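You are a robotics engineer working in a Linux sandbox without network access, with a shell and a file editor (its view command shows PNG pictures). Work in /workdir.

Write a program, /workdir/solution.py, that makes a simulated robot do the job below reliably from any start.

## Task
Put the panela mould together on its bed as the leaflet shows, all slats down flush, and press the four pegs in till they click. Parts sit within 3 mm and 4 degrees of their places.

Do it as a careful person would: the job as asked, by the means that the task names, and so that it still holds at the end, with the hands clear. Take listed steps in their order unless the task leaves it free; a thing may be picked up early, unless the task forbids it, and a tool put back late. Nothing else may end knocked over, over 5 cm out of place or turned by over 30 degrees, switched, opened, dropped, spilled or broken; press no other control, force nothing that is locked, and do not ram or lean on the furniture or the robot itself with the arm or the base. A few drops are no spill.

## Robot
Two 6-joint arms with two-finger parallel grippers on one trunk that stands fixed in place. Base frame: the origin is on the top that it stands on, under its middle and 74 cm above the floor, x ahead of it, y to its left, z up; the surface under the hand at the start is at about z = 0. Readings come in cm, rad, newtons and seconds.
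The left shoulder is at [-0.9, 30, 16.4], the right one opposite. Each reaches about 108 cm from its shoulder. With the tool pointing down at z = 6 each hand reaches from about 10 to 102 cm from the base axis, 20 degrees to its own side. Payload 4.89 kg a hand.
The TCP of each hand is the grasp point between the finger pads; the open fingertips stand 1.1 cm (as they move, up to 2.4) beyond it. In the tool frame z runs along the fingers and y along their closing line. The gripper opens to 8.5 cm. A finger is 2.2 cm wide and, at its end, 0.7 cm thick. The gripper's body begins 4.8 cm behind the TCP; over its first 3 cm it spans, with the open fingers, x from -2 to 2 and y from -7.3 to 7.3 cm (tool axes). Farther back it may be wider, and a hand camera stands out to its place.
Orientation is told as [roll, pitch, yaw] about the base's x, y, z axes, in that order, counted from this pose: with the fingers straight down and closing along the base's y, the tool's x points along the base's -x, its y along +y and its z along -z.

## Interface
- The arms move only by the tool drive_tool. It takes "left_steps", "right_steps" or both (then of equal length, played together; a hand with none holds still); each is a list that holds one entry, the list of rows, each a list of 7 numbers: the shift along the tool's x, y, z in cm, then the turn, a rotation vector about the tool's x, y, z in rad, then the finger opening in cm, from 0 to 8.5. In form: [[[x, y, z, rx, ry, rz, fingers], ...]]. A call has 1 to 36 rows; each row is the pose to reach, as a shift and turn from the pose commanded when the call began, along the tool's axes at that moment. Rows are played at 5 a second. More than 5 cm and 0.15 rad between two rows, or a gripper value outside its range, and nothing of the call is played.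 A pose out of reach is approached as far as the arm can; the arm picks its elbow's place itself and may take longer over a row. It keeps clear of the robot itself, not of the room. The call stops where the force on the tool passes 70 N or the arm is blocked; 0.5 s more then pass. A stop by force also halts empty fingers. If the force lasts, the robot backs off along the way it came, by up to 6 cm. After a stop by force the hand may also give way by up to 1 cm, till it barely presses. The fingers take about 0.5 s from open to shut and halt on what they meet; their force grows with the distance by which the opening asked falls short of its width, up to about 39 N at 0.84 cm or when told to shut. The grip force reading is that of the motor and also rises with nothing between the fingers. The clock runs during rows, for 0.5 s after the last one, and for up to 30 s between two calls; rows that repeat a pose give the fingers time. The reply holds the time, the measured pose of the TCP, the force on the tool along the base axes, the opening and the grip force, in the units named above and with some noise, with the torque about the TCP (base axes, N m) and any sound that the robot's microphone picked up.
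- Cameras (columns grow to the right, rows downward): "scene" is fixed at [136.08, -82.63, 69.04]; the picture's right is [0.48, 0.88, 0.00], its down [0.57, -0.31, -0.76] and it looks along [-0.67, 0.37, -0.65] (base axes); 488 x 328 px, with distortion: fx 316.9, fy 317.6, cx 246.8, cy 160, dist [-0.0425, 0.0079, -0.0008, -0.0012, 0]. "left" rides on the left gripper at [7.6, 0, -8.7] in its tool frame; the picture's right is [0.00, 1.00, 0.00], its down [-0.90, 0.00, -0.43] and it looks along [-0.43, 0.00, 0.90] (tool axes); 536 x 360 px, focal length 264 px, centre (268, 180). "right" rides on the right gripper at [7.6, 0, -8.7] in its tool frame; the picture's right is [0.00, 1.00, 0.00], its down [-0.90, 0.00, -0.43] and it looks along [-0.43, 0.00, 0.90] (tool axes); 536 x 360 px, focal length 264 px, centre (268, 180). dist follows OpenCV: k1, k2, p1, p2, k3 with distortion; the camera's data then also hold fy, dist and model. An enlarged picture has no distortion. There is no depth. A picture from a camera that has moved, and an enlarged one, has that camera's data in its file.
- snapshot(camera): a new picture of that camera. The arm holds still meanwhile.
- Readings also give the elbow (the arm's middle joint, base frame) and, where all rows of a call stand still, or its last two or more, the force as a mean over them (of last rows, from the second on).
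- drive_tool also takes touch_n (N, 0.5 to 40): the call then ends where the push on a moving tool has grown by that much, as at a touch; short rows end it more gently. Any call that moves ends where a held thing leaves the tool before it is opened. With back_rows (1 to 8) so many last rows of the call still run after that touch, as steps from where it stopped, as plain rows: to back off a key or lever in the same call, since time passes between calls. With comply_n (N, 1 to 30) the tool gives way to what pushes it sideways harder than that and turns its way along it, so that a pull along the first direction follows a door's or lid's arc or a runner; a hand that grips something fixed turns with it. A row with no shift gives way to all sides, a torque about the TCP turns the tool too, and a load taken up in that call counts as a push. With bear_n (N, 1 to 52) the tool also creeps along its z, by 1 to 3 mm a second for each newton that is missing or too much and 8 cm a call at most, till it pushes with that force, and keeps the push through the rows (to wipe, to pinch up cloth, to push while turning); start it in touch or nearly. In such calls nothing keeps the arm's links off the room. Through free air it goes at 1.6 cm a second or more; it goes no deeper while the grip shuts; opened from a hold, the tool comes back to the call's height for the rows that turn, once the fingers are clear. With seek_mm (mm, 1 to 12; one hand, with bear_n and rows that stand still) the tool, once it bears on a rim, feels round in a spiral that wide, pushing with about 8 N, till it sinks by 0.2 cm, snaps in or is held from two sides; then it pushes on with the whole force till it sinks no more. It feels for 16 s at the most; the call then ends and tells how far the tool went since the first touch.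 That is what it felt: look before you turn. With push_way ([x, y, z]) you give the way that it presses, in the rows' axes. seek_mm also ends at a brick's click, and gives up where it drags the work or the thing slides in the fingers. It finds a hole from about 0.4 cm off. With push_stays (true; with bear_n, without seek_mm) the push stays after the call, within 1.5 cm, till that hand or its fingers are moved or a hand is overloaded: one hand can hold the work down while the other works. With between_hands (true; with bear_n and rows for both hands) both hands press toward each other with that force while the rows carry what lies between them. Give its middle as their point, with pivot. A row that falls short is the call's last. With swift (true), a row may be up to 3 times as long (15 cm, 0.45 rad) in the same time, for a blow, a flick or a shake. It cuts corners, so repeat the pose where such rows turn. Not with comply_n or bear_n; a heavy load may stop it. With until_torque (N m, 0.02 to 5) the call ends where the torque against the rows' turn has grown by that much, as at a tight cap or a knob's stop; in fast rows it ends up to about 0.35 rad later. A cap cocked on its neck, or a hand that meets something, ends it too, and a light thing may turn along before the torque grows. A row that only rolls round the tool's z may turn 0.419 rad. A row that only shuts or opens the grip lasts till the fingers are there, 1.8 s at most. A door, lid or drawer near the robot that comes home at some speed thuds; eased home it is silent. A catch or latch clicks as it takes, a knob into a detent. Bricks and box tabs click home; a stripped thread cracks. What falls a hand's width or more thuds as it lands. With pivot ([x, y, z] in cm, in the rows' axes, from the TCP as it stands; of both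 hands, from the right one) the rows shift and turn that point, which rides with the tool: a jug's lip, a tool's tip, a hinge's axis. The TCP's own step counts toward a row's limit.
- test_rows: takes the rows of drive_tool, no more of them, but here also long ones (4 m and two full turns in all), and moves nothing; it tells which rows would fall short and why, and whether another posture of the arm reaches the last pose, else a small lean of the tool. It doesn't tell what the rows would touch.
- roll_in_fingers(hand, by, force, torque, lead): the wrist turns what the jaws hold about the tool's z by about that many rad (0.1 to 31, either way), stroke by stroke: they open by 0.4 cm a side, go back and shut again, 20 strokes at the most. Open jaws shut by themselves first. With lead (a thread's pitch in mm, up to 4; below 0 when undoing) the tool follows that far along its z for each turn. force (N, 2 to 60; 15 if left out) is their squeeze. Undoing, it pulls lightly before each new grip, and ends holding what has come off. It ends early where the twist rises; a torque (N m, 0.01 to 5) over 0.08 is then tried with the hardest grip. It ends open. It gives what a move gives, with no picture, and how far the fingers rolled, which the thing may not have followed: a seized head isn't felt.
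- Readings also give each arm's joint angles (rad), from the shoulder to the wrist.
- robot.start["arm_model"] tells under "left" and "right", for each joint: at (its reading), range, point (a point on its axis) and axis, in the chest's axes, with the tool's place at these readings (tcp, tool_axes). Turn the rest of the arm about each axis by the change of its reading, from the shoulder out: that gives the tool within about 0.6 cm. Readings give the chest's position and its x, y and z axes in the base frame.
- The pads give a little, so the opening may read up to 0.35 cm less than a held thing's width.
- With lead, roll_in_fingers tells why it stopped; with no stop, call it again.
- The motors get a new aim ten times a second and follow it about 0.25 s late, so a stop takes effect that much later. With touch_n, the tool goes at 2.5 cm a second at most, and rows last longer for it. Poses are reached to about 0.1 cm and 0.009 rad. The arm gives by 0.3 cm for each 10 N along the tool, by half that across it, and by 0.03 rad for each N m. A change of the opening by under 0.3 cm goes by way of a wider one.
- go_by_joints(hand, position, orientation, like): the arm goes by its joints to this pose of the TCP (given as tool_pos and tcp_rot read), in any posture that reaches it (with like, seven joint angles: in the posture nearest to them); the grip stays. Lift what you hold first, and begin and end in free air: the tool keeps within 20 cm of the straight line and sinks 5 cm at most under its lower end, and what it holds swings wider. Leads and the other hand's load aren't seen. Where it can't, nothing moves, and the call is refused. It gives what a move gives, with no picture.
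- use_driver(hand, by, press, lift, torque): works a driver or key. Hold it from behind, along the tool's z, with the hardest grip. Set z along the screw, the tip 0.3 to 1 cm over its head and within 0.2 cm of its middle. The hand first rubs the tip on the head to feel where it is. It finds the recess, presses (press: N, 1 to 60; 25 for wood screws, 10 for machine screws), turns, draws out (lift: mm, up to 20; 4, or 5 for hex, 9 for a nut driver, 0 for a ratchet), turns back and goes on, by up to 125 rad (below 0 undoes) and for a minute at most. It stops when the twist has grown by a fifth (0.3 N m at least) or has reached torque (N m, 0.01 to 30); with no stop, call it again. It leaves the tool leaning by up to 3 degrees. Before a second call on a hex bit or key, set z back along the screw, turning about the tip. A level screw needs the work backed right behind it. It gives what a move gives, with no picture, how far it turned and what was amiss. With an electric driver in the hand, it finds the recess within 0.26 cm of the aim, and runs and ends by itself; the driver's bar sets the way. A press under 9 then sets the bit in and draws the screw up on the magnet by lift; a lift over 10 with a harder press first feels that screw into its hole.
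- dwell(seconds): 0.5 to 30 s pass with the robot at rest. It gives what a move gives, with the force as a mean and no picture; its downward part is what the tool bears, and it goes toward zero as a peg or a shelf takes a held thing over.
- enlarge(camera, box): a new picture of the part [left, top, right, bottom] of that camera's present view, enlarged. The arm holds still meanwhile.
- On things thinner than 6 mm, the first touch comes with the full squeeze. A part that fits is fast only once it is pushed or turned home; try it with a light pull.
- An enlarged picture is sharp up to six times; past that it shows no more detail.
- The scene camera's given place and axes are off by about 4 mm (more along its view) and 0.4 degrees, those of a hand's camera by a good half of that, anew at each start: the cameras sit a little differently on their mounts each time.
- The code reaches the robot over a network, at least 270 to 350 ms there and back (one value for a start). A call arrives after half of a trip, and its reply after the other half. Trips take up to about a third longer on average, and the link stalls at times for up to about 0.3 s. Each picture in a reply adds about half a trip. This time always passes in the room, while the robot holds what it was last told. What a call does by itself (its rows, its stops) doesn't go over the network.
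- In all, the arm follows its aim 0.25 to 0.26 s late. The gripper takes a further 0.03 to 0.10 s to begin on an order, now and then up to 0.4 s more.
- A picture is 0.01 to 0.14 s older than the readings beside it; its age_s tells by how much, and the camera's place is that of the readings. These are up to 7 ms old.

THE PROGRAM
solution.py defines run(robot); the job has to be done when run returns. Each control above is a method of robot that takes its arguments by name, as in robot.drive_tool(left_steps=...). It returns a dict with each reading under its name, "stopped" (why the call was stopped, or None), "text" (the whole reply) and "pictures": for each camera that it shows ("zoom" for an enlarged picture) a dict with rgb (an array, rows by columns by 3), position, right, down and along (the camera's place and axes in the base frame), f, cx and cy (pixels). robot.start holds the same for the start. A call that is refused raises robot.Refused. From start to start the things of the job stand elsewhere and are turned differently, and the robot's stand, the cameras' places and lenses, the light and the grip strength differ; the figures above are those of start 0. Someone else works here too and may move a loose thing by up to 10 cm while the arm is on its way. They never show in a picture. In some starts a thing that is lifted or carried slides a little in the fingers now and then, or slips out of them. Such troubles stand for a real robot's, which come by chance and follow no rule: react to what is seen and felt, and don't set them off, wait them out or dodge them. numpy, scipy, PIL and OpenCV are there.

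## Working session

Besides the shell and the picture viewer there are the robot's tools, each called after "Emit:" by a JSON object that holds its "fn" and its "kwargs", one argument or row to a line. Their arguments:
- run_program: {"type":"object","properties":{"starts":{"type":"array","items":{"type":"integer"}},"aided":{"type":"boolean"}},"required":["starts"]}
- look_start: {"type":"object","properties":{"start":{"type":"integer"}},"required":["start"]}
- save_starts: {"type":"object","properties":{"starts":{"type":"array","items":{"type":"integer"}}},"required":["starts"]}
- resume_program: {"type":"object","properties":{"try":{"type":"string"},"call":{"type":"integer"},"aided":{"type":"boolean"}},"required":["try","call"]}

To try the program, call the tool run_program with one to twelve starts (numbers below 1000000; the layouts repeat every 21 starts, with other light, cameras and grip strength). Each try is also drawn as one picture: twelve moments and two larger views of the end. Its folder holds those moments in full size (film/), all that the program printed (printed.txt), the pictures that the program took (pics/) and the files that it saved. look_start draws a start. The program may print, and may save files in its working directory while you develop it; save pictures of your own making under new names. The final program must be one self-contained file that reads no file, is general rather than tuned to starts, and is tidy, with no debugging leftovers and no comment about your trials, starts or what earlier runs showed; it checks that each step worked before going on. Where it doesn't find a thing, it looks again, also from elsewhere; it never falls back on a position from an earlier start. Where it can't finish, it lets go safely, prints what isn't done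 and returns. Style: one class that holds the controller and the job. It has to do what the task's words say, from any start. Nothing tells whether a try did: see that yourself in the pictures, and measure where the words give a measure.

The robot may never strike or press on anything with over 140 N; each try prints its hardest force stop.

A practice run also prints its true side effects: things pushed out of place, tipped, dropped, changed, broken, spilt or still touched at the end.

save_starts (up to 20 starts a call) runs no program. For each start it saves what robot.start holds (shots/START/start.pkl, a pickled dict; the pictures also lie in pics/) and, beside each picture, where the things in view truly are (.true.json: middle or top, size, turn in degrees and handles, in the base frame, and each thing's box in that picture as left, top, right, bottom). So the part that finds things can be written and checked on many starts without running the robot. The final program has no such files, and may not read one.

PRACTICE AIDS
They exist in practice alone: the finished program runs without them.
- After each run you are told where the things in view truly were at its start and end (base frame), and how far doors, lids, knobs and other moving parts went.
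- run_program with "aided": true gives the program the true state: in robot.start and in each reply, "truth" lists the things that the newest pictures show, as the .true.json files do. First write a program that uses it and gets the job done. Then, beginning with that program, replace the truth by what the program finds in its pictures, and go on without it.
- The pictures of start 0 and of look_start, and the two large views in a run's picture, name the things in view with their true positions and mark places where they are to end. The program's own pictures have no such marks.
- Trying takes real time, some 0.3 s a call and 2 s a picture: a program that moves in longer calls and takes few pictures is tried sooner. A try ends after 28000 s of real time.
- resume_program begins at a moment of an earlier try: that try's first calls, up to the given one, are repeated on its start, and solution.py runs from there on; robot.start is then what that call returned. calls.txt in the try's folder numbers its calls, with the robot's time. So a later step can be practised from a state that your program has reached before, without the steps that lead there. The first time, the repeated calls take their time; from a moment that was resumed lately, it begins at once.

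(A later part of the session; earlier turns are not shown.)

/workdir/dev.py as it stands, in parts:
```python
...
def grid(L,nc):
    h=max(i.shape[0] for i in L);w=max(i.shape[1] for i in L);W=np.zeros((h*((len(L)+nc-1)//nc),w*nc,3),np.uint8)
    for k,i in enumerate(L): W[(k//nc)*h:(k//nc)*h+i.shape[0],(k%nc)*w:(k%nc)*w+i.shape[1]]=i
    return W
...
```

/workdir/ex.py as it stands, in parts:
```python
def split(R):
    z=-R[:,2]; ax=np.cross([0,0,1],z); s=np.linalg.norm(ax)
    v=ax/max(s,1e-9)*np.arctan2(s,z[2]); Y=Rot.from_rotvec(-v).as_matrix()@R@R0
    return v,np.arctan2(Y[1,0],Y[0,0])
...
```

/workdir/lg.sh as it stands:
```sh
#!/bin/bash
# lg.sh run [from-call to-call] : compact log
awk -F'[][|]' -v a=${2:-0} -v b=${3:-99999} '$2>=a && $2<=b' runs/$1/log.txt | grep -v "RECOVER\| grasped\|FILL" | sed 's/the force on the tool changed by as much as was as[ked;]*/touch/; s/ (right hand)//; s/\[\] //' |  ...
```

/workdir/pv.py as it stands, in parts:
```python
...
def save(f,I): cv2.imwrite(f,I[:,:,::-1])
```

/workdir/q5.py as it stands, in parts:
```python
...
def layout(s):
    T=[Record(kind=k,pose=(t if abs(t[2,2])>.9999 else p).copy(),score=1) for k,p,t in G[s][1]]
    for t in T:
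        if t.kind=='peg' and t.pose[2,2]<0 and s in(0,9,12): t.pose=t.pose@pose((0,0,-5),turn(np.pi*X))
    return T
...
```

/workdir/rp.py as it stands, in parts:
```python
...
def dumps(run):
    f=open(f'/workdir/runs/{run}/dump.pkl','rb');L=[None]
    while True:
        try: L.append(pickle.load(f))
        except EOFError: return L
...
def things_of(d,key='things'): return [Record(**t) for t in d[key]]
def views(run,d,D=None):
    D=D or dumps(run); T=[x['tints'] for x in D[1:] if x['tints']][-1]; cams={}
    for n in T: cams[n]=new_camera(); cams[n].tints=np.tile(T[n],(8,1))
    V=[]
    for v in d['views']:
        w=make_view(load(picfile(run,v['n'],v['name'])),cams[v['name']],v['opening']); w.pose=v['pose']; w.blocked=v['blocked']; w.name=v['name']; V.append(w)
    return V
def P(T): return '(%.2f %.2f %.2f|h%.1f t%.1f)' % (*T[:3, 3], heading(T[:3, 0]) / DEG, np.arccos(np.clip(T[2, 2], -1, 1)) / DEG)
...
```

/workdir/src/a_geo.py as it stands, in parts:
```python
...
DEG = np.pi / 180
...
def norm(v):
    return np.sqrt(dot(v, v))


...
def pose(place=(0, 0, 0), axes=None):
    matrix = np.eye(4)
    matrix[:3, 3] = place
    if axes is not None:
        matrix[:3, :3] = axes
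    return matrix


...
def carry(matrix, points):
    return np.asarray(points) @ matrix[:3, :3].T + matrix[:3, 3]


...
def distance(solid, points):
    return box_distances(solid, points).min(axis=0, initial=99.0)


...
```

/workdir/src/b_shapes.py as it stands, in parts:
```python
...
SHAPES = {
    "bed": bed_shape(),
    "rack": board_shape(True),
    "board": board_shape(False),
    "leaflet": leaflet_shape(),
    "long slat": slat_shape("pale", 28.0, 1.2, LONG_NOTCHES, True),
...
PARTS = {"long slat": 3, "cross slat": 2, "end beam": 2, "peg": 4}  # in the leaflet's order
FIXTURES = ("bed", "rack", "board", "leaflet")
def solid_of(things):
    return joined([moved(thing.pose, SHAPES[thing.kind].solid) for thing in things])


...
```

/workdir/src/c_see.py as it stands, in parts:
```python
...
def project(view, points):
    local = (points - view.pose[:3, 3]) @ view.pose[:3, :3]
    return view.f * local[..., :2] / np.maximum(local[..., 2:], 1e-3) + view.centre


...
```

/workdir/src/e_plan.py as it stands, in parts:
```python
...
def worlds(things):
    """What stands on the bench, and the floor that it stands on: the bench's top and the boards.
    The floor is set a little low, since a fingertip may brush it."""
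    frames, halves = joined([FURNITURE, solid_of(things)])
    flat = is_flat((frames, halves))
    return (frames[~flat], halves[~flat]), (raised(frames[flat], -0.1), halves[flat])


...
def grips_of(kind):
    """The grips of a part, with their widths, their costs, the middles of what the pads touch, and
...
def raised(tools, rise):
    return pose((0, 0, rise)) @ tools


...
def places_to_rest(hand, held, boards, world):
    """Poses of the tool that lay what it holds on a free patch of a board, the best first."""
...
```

```bash
cd /workdir && grep -a "take_in\|SEARCH" runs/023_start1037/log.txt | sed 's/\(long\|cros\|end \)([^)]*)[0-9.]* *//g' | cut -c1-250; cat src/b_shapes.py
```

```text
[31|68|26]  take_in #1 12  [0, 2, 2, 0]
[31|68|60]  take_in #2 12  peg(85.66 -39.97 5.95|h6.1 t0.3)0.71 peg(92.92 -41.62 5.95|h-6.5 t0.7)0.66 peg(89.15 -46.52 2.31|h11.7 t70.0)0.59 peg(79.75 -69.20 6.13|h-23.5 t32.8)0.54 [3, 2, 2, 4]
[49|144|84]  take_in #4 4  peg(89.19 -46.48 2.26|h27.9 t70.8)0.66 peg(79.79 -69.23 6.19|h-28.5 t34.4)0.61 [3, 2, 2, 4]
[80|206|104]  take_in #7 4  [2, 2, 2, 3]
[111|271|120]  take_in #10 4  [1, 2, 2, 3]
[142|338|137]  take_in #13 4  [0, 2, 2, 3]
[175|406|152]  take_in #16 4  [0, 1, 2, 3]
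[207|470|168]  take_in #19 4  [0, 0, 2, 3]
[240|536|186]  take_in #23 4  [0, 0, 1, 3]
[272|602|207]  take_in #26 4  peg(85.63 -39.97 5.98|h1.3 t0.1)0.77 peg(92.97 -41.61 5.99|h-7.9 t0.1)0.72 peg(89.19 -46.52 2.26|h7.7 t70.7)0.69 [0, 0, 0, 3]
[310|678|222]  take_in #29 4  peg(92.95 -41.62 6.00|h-6.4 t0.2)0.76 peg(89.18 -46.48 2.22|h1.8 t71.1)0.70 [0, 0, 0, 2]
[348|753|240]  take_in #32 4  peg(89.19 -46.49 2.24|h1.0 t71.0)0.70 [0, 0, 0, 1]
[379|818|244] SEARCH
[406|894|256]  take_in #35 10   [0, 0, 0, 0]
[406|894|266]  take_in #36 10 anyhow  [0, 0, 0, 0]
[433|977|279]  take_in #37 10   [0, 0, 0, 0]
[433|977|289]  take_in #38 10 anyhow  [0, 0, 0, 0]
[454|1034|304]  take_in #39 10   [0, 0, 0, 0]
[454|1034|318]  take_in #40 10 anyhow  [0, 0, 0, 0]
[465|1087|332]  take_in #41 5   [0, 0, 0, 0]
[465|1087|343]  take_in #42 5 anyhow  [0, 0, 0, 0]
[476|1135|354]  take_in #44 5   [0, 0, 0, 0]
[476|1135|362]  take_in #45 5 anyhow  [0, 0, 0, 0]
[486|1174|369]  take_in #46 5   [0, 0, 0, 0]
[486|1174|374]  take_in #47 5 anyhow  [0, 0, 0, 0]
[496|1204|383]  take_in #49 5   [0, 0, 0, 0]
[496|1204|389]  take_in #50 5 anyhow  [0, 0, 0, 0]
[507|1243|397]  take_in #51 5   [0, 0, 0, 0]
[507|1243|403]  take_in #52 5 anyhow  [0, 0, 0, 0]
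[517|1275|410]  take_in #53 5   [0, 0, 0, 0]
[517|1275|415]  take_in #54 5 anyhow  [0, 0, 0, 0]


# ---------------------------------------------------------------- the things of the job
# An outline is an array of edge samples: place, direction and the normals of the two faces.

SLAT_HEIGHT = 3.6
PLAY = 0.15  # a notch is this much wider than what it takes
BEVEL = 0.2
BED_TOP = 3.1
LONG_AT = (-6.2, 0.0, 6.2)  # across the bed
CROSS_AT = (-3.5, 3.5)  # along the bed
BEAM_AT = (-11.0, 11.0)
HOLE_AT = (-9.1, 9.1)  # along a beam
HOLE_RADIUS = 0.55
HEAD_RADIUS, HEAD_HALF, SHAFT_RADIUS, PEG_TIP = 1.0, 1.0, 0.48, 6.0
BOARD_TOP = 1.0
RACK_AT, RACK_HALF, RACK_TOP = 8.6, 1.75, 4.6
RACK_HOLES = (-10.5, -3.5, 3.5, 10.5)


def edge(a, b, first, second, step):
    count = max(1, round(norm(b - a) / step))
    share = (np.arange(count)[:, None] + 0.5) / count
    rest = np.broadcast_to([unit(b - a), first, second], (count, 3, 3))
    return np.concatenate([(a + share * (b - a))[:, None], rest], axis=1)


def prism(profile, ys, frame=np.eye(4), step=0.4):
    """Outline of an anticlockwise (x, z) profile drawn out along y."""
    corners = np.array([(x, 0.0, z) for x, z in profile])
    onward = np.roll(corners, -1, axis=0)
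    normals = unit(np.cross(Y, onward - corners))
    edges = []
    for i, (a, b) in enumerate(zip(corners, onward)):
        edges.append(edge(a + ys[0] * Y, a + ys[1] * Y, normals[i - 1], normals[i], step))
        if norm(b - a) > 2 * BEVEL:
            edges += [edge(a + y * Y, b + y * Y, normals[i], side, step) for y, side in zip(ys, (-Y, Y))]
    outline = np.concatenate(edges) @ frame[:3, :3].T
    outline[:, 0] += frame[:3, 3]
    return outline


def block(xs, ys, zs, frame=np.eye(4), step=0.4):
    return prism([(xs[0], zs[0]), (xs[1], zs[0]), (xs[1], zs[1]), (xs[0], zs[1])], ys, frame, step)


def ring(centre, radius, normal=Z, count=12):
    angles = np.arange(count) * 2 * np.pi / count
    out = np.stack([np.cos(angles), np.sin(angles), 0 * angles], axis=1)
    face = np.broadcast_to(normal, out.shape)
    return np.stack([centre + radius * out, np.cross(Z, out), face, face], axis=1)


def shape(outline, solid, patches, corners, half, middle=(0, 0, 0.5)):
    """patches: for each colour, points that have it, with their normals. corners: where edges
    along x begin. The samples are shuffled, so that the first few are spread over the whole thing."""
    shuffle = np.random.default_rng(0).permutation
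    return Record(outline=shuffle(outline), solid=solid, patches={key: shuffle(some) for key, some in patches.items()},
                  corners=np.array(corners), half=half, middle=np.array(middle), skin=skin(solid, 0.7))


def slat_shape(colour, length, thickness, notches, notches_up, holes=()):
    x, y, z = length / 2, thickness / 2, SLAT_HEIGHT / 2
    frame = np.eye(4) if notches_up else pose(axes=turn(np.pi * X))
    profile, stops = [(-x, -z), (x, -z), (x, z)], [x]
    for middle, takes in sorted(notches, reverse=True):
        a, b = middle + (takes + PLAY) / 2, middle - (takes + PLAY) / 2
        profile += [(a + BEVEL, z), (a, z - BEVEL), (a, 0), (b, 0), (b, z - BEVEL), (b - BEVEL, z)]
        stops += [a, b]
    teeth = list(zip(stops[::2], stops[1::2] + [-x]))
    outline = [prism(profile + [(-x, z)], (-y, y), frame)]
    outline += [ring((at, 0, side * z), HOLE_RADIUS, side * Z) for at in holes for side in (-1, 1)]
    solid = joined([box((-x, x), (-y, y), (-z, 0), frame)] + [box(t, (-y, y), (0, z), frame) for t in teeth])
    patches = []
    for at in spaced(0.7 - x, x - 0.7, 1.2):
        for side in (1, -1) if any(b + 0.4 < at < a - 0.4 for a, b in teeth) else (-1,):
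            patches += [[(at, way * y, side * z / 2), way * Y] for way in (-1, 1)]
            if all(abs(at - hole) > 0.9 for hole in holes):
                patches.append([(at, 0, side * z), side * Z])
    half, patches = np.array([x, y, z]), np.array(patches) @ frame[:3, :3].T
    corners = [(-x, side, -z) for side in (-y, y)] + [(b - BEVEL * (b == -x) + BEVEL, side, z)
                                                      for _, b in teeth for side in (-y, y)]
    return shape(np.concatenate(outline), solid, {colour: patches}, carry(frame, corners), half, frame[:3, 2] * -0.5)


def flat_patches(xs, ys, z, frame=np.eye(4)):
    return np.array([[carry(frame, (x, y, z)), frame[:3, 2]] for x in xs for y in ys])


def bed_shape():
    x, y, top = 15.48, 11.2, 4.35
    outline = [block((-x, x), (-y, y), (0, BED_TOP), step=0.7)]
    solid = [box((-x, x), (-y, y), (0, BED_TOP))]
    outline += [ring((a, b, BED_TOP), HOLE_RADIUS, count=20) for a in BEAM_AT for b in HOLE_AT]
    for end in (0, np.pi):
        frame = pose(axes=turn(end * Z))
        bar = [(14.08, BED_TOP), (x, BED_TOP), (x, top), (14.4, top), (14.08, top - 0.3)]
        outline.append(prism(bar, (-8.5, 8.5), frame, 0.6))
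        solid.append(box((14.08, x), (-8.5, 8.5), (BED_TOP, top), frame))
        frame = frame @ pose(axes=turn(-np.pi / 2 * Z))
        for a, b in ((-8.5, -6.875), (-5.525, -0.675), (0.675, 5.525), (6.875, 8.5)):
            tooth = [(a, BED_TOP), (b, BED_TOP), (b, top - 0.3), (b - 0.3, top), (a + 0.3, top), (a, top - 0.3)]
            outline.append(prism(tooth, (12.47, 14.08), frame, 0.5))
            solid.append(box((a, b), (12.47, 14.08), (BED_TOP, top), frame))
    patches = flat_patches((-14, -7, 0, 7, 14), (-10, 10), BED_TOP)
    corners = list(product([-x], (-y, y), [BED_TOP]))
    return shape(np.concatenate(outline), joined(solid), {"grey": patches}, corners, np.array([x, y, top]))


def board_shape(rack):
    """A board that slats are laid out on; one of the two carries the rack for the pegs."""
    x, y = 15.0, 13.0
    outline, solid = [block((-x, x), (-y, y), (0, BOARD_TOP), step=0.8)], [box((-x, x), (-y, y), (0, BOARD_TOP))]
    around = [flat_patches((-16.5, 16.5), (-9, -3, 3, 9), 0), flat_patches((-9, -3, 3, 9), (-14.5, 14.5), 0)]
    patches = {"grey": flat_patches((-14, -7, 0, 7, 14), (-12, -4, 4, 12), BOARD_TOP), "pale": np.concatenate(around)}
    corners = list(product([-x], (-y, y), [BOARD_TOP]))
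    if rack:
        sizes = (-13, 13), (RACK_AT - RACK_HALF, RACK_AT + RACK_HALF), (BOARD_TOP, RACK_TOP)
        outline += [block(*sizes, step=0.6)] + [ring((at, RACK_AT, RACK_TOP), HOLE_RADIUS) for at in RACK_HOLES]
        solid.append(box(*sizes))
        patches = {"pale": flat_patches((-12, -7, 0, 7, 12), (RACK_AT - 1, RACK_AT + 1), RACK_TOP)}
        corners = list(product([-13], sizes[1], [RACK_TOP]))
    return shape(np.concatenate(outline), joined(solid), patches, corners, np.array([x, y, RACK_TOP]))


def leaflet_shape():
    """A sheet that leans back from its lower edge, on a foot."""
    x, length, depth = 21.0, 30.0, 19.3
    sheet = pose((0, 0, 0.1), turn(62 * DEG * X))
    outline = block((-x, x), (0, length), (-0.2, 0), sheet, 1.0)
    steps = [box((-x, x), (0.53 * h, depth), (0, h)) for h in (4.0, 10.0, 16.0)]
    solid = joined([box((-x, x), (0, length), (-0.3, 0), sheet), box((-x, x), (0, depth), (0, 0.3))] + steps)
    patches = flat_patches((-20, -10, 0, 10, 20), (1, 13.5, 25.5), 0, sheet)
    corners = carry(sheet, list(product([-x], (0, length), [0])))
    return shape(outline, solid, {"white": patches}, corners, np.array([x, depth, length]))


def peg_shape():
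    """A turned part, of whose edges only those on its silhouette show."""
    profile = np.array([(0, 0, -PEG_TIP), (0.25, 0, -PEG_TIP), (SHAFT_RADIUS, 0, 0.8 - PEG_TIP),
                        (SHAFT_RADIUS, 0, -HEAD_HALF), (HEAD_RADIUS, 0, -HEAD_HALF),
                        (HEAD_RADIUS, 0, HEAD_HALF - BEVEL), (HEAD_RADIUS - BEVEL, 0, HEAD_HALF), (0, 0, HEAD_HALF)])
    normals = unit(np.cross(Y, np.diff(profile, axis=0)))
    half_facet = turn(7.5 * DEG * Z)
    facet = [edge(profile[i], profile[i + 1], half_facet @ normals[i], half_facet.T @ normals[i], 0.2)
             for i in (1, 2, 4)]
    facet += [np.array([[profile[i], Y, normals[i - 1], normals[i]]]) for i in (1, 4, 5, 6)]
    outline = np.concatenate([np.concatenate(facet) @ turn(angle * Z) for angle in np.arange(0, 360, 15) * DEG])
    sizes = (HEAD_RADIUS, (-HEAD_HALF, HEAD_HALF)), (SHAFT_RADIUS, (-PEG_TIP, -HEAD_HALF))
    solid = joined([box((-0.9 * r, 0.9 * r), (-0.52 * r, 0.52 * r), zs, pose(axes=turn(angle * DEG * Z)))
                    for r, zs in sizes for angle in (0, 60, 120)])
    inside = [*(CORNERS * 0.55), *(spaced(-5.4, -1.5, 0.6)[:, None] * Z)]
    return shape(outline, solid, {"black": np.array([[point, 0 * Z] for point in inside])}, [],
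                 np.array([HEAD_RADIUS, HEAD_RADIUS, PEG_TIP]), (0, 0, -2.5))


LONG_NOTCHES = [(at, 1.2) for at in CROSS_AT] + [(at, 2.2) for at in BEAM_AT]
CROSS_NOTCHES = [(at, 1.2) for at in LONG_AT]
SHAPES = {
    "bed": bed_shape(),
    "rack": board_shape(True),
    "board": board_shape(False),
    "leaflet": leaflet_shape(),
    "long slat": slat_shape("pale", 28.0, 1.2, LONG_NOTCHES, True),
    "cross slat": slat_shape("red", 17.0, 1.2, CROSS_NOTCHES, False),
    "end beam": slat_shape("red", 21.0, 2.2, CROSS_NOTCHES, False, HOLE_AT),
    "peg": peg_shape(),
}
PARTS = {"long slat": 3, "cross slat": 2, "end beam": 2, "peg": 4}  # in the leaflet's order
FIXTURES = ("bed", "rack", "board", "leaflet")


def solid_of(things):
    return joined([moved(thing.pose, SHAPES[thing.kind].solid) for thing in things])


def is_flat(solid):
    """Which of the boxes are the bench's top or a board."""
    return (solid[1][:, :2].min(axis=1) > 12) & (solid[0][:, 2, 3] < BOARD_TOP)


# ---------------------------------------------------------------- the hand

CAMERA = pose((7.6, 0, -8.7), np.array([Y, unit(np.array([-0.9029, 0, -0.4298])),
                                        unit(np.array([-0.4298, 0, 0.9029]))]).T)
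WIDEST = 8.5


def fingertip(opening):
    """How far the fingertips stand beyond the TCP."""
    return -3.37 + np.sqrt(5.77 ** 2 - (opening / 2 - 0.6) ** 2)


def link(a, b, half_x, radius):
    """A box along the line between two (y, z) points of the tool frame."""
    a, b = np.array([0, *a]), np.array([0, *b])
    way = unit(b - a)
    frame = pose(a, np.array([X, way, np.cross(X, way)]).T)
    return box((-half_x, half_x), (-radius, norm(b - a) + radius), (-radius, radius), frame)


def fingers(opening):
    y, tip = opening / 2, fingertip(opening)
    knee = (5.6 + 0.11 * opening, -6.2 - 0.28 * opening)
    finger = joined([box((-1.1, 1.1), (y, y + 0.7), (tip - 3.75, tip)),
                     box((-0.75, 0.75), (y + 0.7, y + 1.35), (tip - 4, tip - 0.6)),
                     link((y + 0.7, tip - 4.45), (y + 2.6, tip - 5.05), 1.4, 0.55),
                     link((y + 2.6, tip - 5.05), knee, 1.5, 0.6),
                     link((y + 0.7, tip - 4.5), (1.3, -7.7), 1.95, 0.6)])
    return joined([finger, moved(pose(axes=turn(np.pi * Z)), finger), box((-1.6, 1.6), (-2.6, 2.6), (-8, -4.8))])


BODY = joined([box((-2, 2), (-4.3, 4.3), (-10, -6.5)), box((-5.6, -3), (-1.8, 1.8), (-12, -8.3)),
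               box((-1.6, 1.6), (-1.5, 1.5), (-2.8, 0.1), CAMERA), box((3.5, 7), (-0.6, 0.6), (-12.8, -10.3))])
```

```bash
cd /workdir && cat > q26.py <<'E'
from rp import *
run='023_start1037'; D=dumps(run); c=np.array([74.0,-62.9,4.5]); L=[]
for k in (2,4,7,35,37,39,41,44,46,49,51,53):
    V=views(run,D[k],D); T=things_of(D[k])
    for i,v in enumerate(V):
        p=project(v,c if k>4 else np.array([78.8,-68.2,4.0]))
        if (p>30).all() and (p<v.size-30).all():
            s=int(6*v.f/norm(v.pose[:3,3]-c))
            I=cv2.resize(cv2.getRectSubPix(v.rgb,(2*s,2*s),tuple(map(float,p))),(220,220),interpolation=cv2.INTER_CUBIC)
            cv2.putText(I,'%d.%d'%(k,i),(2,14),0,.5,(255,255,0),1); L.append(I)
save('v/a.png',grid(L[:40],8)); print(len(L)); print([(t.kind,P(t.pose)) for t in T if t.kind in FIXTURES])
E
python q26.py
```

```text
37
[('leaflet', '(47.75 -56.05 0.00|h135.3 t0.0)'), ('bed', '(64.23 -43.36 -0.00|h-42.8 t0.0)'), ('rack', '(90.23 -63.40 0.00|h45.0 t0.0)'), ('board', '(45.59 -18.74 -0.00|h45.0 t0.0)')]
```

View /workdir/v/a.png

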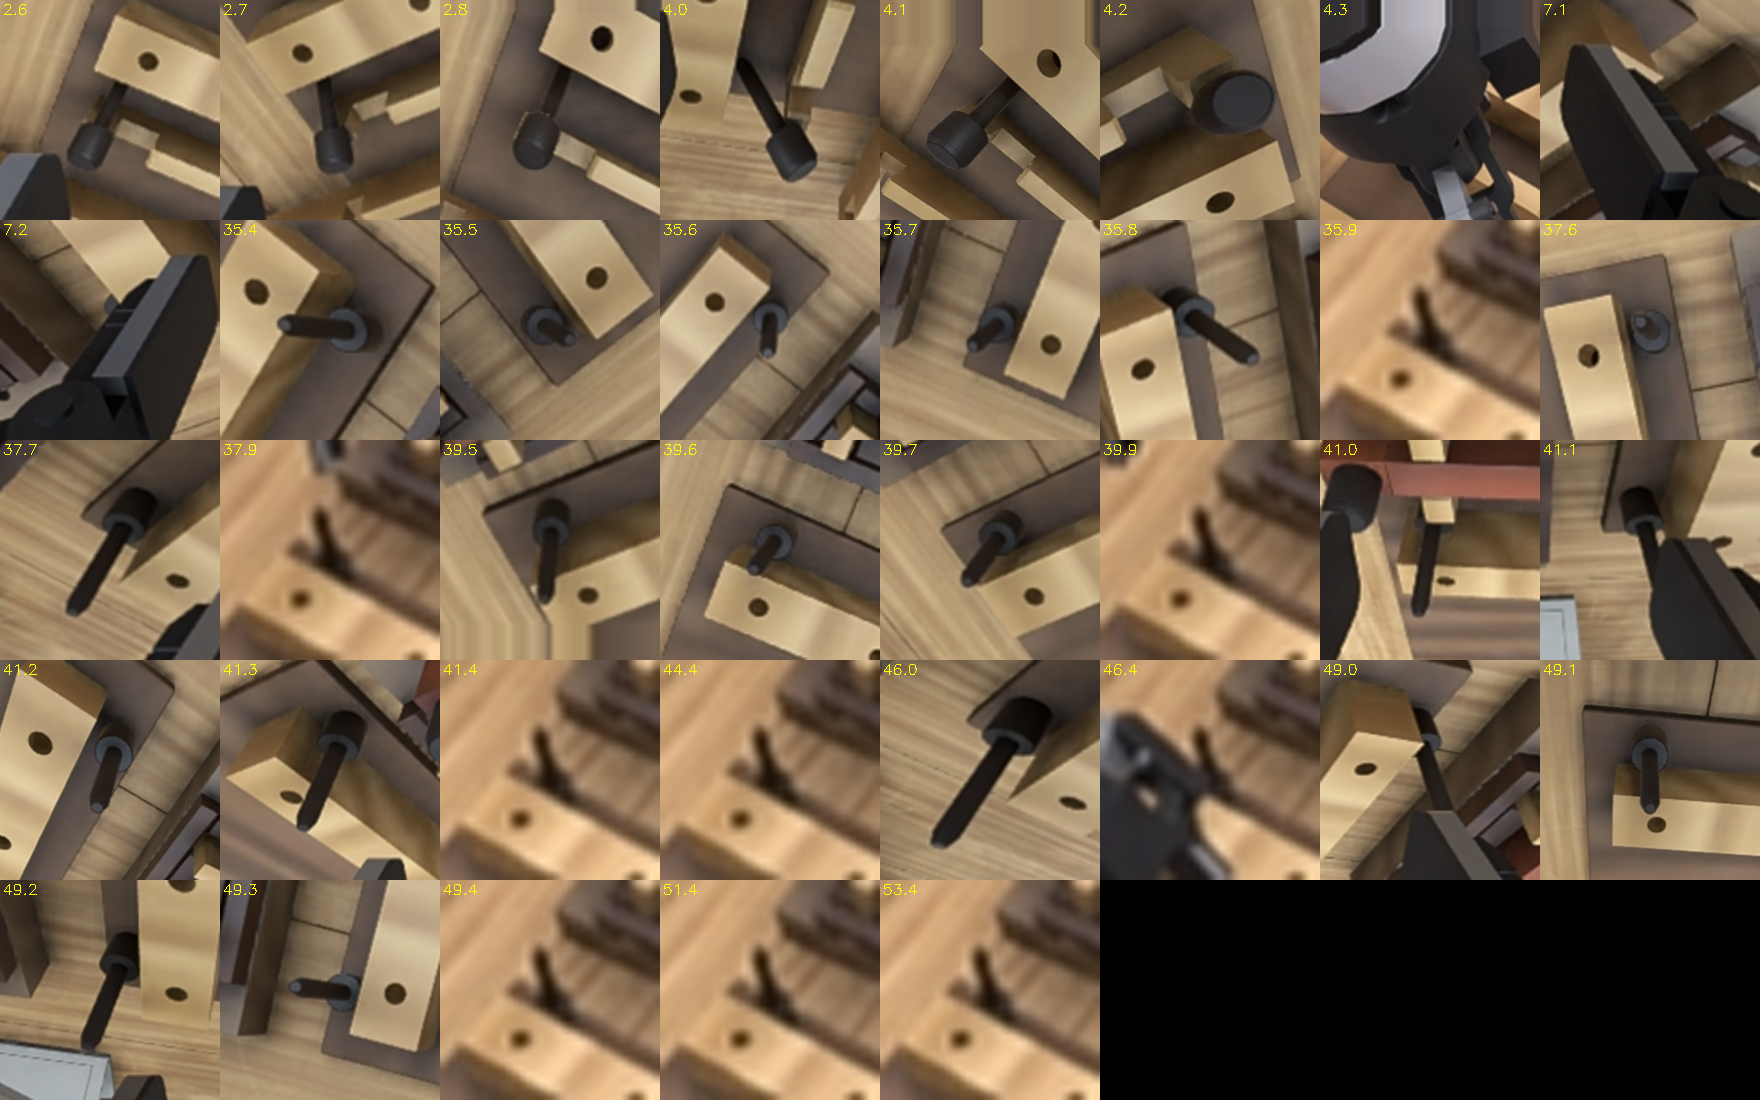

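```bash
cd /workdir && ./lg.sh 023_start1037 45 58 150; cat > q27.py <<'E'
from q5 import *
import glob
seen=set()
for run in sorted(glob.glob('runs/02[0-3]*')):
    run=run[5:]; s=int(run.split('start')[1])%21
    D=dumps(run); T=[t for t in things_of(D[2]) if t.kind in PARTS]
    out=[]
    for a in T:
        lifted=solid_of([Record(kind=a.kind,pose=raised(a.pose,r)) for r in (1.5,3,4.5)])
        for b in T:
            if b is not a:
                d=distance(lifted,carry(b.pose,SHAPES[b.kind].skin)).min(); d0=distance(solid_of([a]),carry(b.pose,SHAPES[b.kind].skin)).min()
                if d<0.35: out.append('%s under %s%s d%.2f d0 %.2f'%(a.kind,b.kind,P(b.pose),d,d0))
    if out: print(s,run,out)
T=layout(8); T=[t for t in T if t.kind in FIXTURES]; W=worlds(T); boards=[t for k in ('board','rack') for t in T if t.kind==k]
g=grips_of('peg'); sl=np.rint(np.arccos(np.clip(-g.poses[:,2,2],-1,1))/DEG)
for w in np.unique(g.widths):
    for s in np.unique(sl[g.widths==w])[::1 if w<3 else 5]:
        I=np.flatnonzero((sl==s)&(g.widths==w)); I=I[np.argsort(g.costs[I])[:2]]
        print('w%.1f s%d'%(w,s),[len(places_to_rest('right',Record(part=Record(kind='peg'),grip=g.poses[i],width=w),boards,W)) for i in I],end='; ')
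E
python q27.py
```

```text
[49|144|82]   !! MOVED #3 bed (64.31 -43.44 -0.00|h-43.0 t0.0) (64.22 -43.32 -0.00|h-43.1 t0.0)
[49|144|84]  take_in #4 4  long(84.66 -73.08 2.82|h-135.7 t0.1)0.69 long(89.10 -60.26 2.82|h43.9 t0.2)0.70 peg(89.19 -46.48 2.26|h27.9 t70.8)0.66 peg(
[52|151|85]  grasp right (89.11 -60.26 4.62|h-136.1 t179.8) w1.2 o3.2 cost0.1 grip (0.00 0.00 1.80|h180.0 t180.0)
11 020_start53 ['peg under peg(74.44 -57.47 2.05|h-97.9 t83.6) d0.33 d0 0.09']
8 022_start1016 ['long slat under peg(79.84 -69.18 6.13|h-52.3 t34.0) d-0.52 d0 0.01']
11 022_start1019 ['peg under peg(74.36 -57.39 2.04|h-96.6 t84.3) d0.28 d0 0.07']
8 023_start1037 ['long slat under peg(79.75 -69.20 6.13|h-23.5 t32.8) d-0.55 d0 -0.09']
w1.0 s60 [96, 95]; w1.0 s75 [401, 571]; w1.0 s90 [296, 297]; w1.0 s105 [275, 274]; w1.0 s120 [84, 0]; w1.0 s135 [0, 0]; w1.0 s150 [0, 0]; w1.0 s165 [0, 0]; w1.0 s180 [0, 0]; w2.0 s0 [0, 0]; w2.0 s10 [0, 0]; w2.0 s20 [0, 51]; w2.0 s30 [49, 68]; w2.0 s40 [0, 0]; w2.0 s50 [78, 88]; w2.0 s60 [96, 93]; w2.0 s70 [391, 399]; w2.0 s80 [100, 102]; w2.0 s90 [402, 765]; w2.0 s100 [761, 732]; w2.0 s110 [89, 94]; w2.0 s120 [89, 82]; w7.1 s76 [0, 0]; w7.1 s103 [0, 0]; 
```

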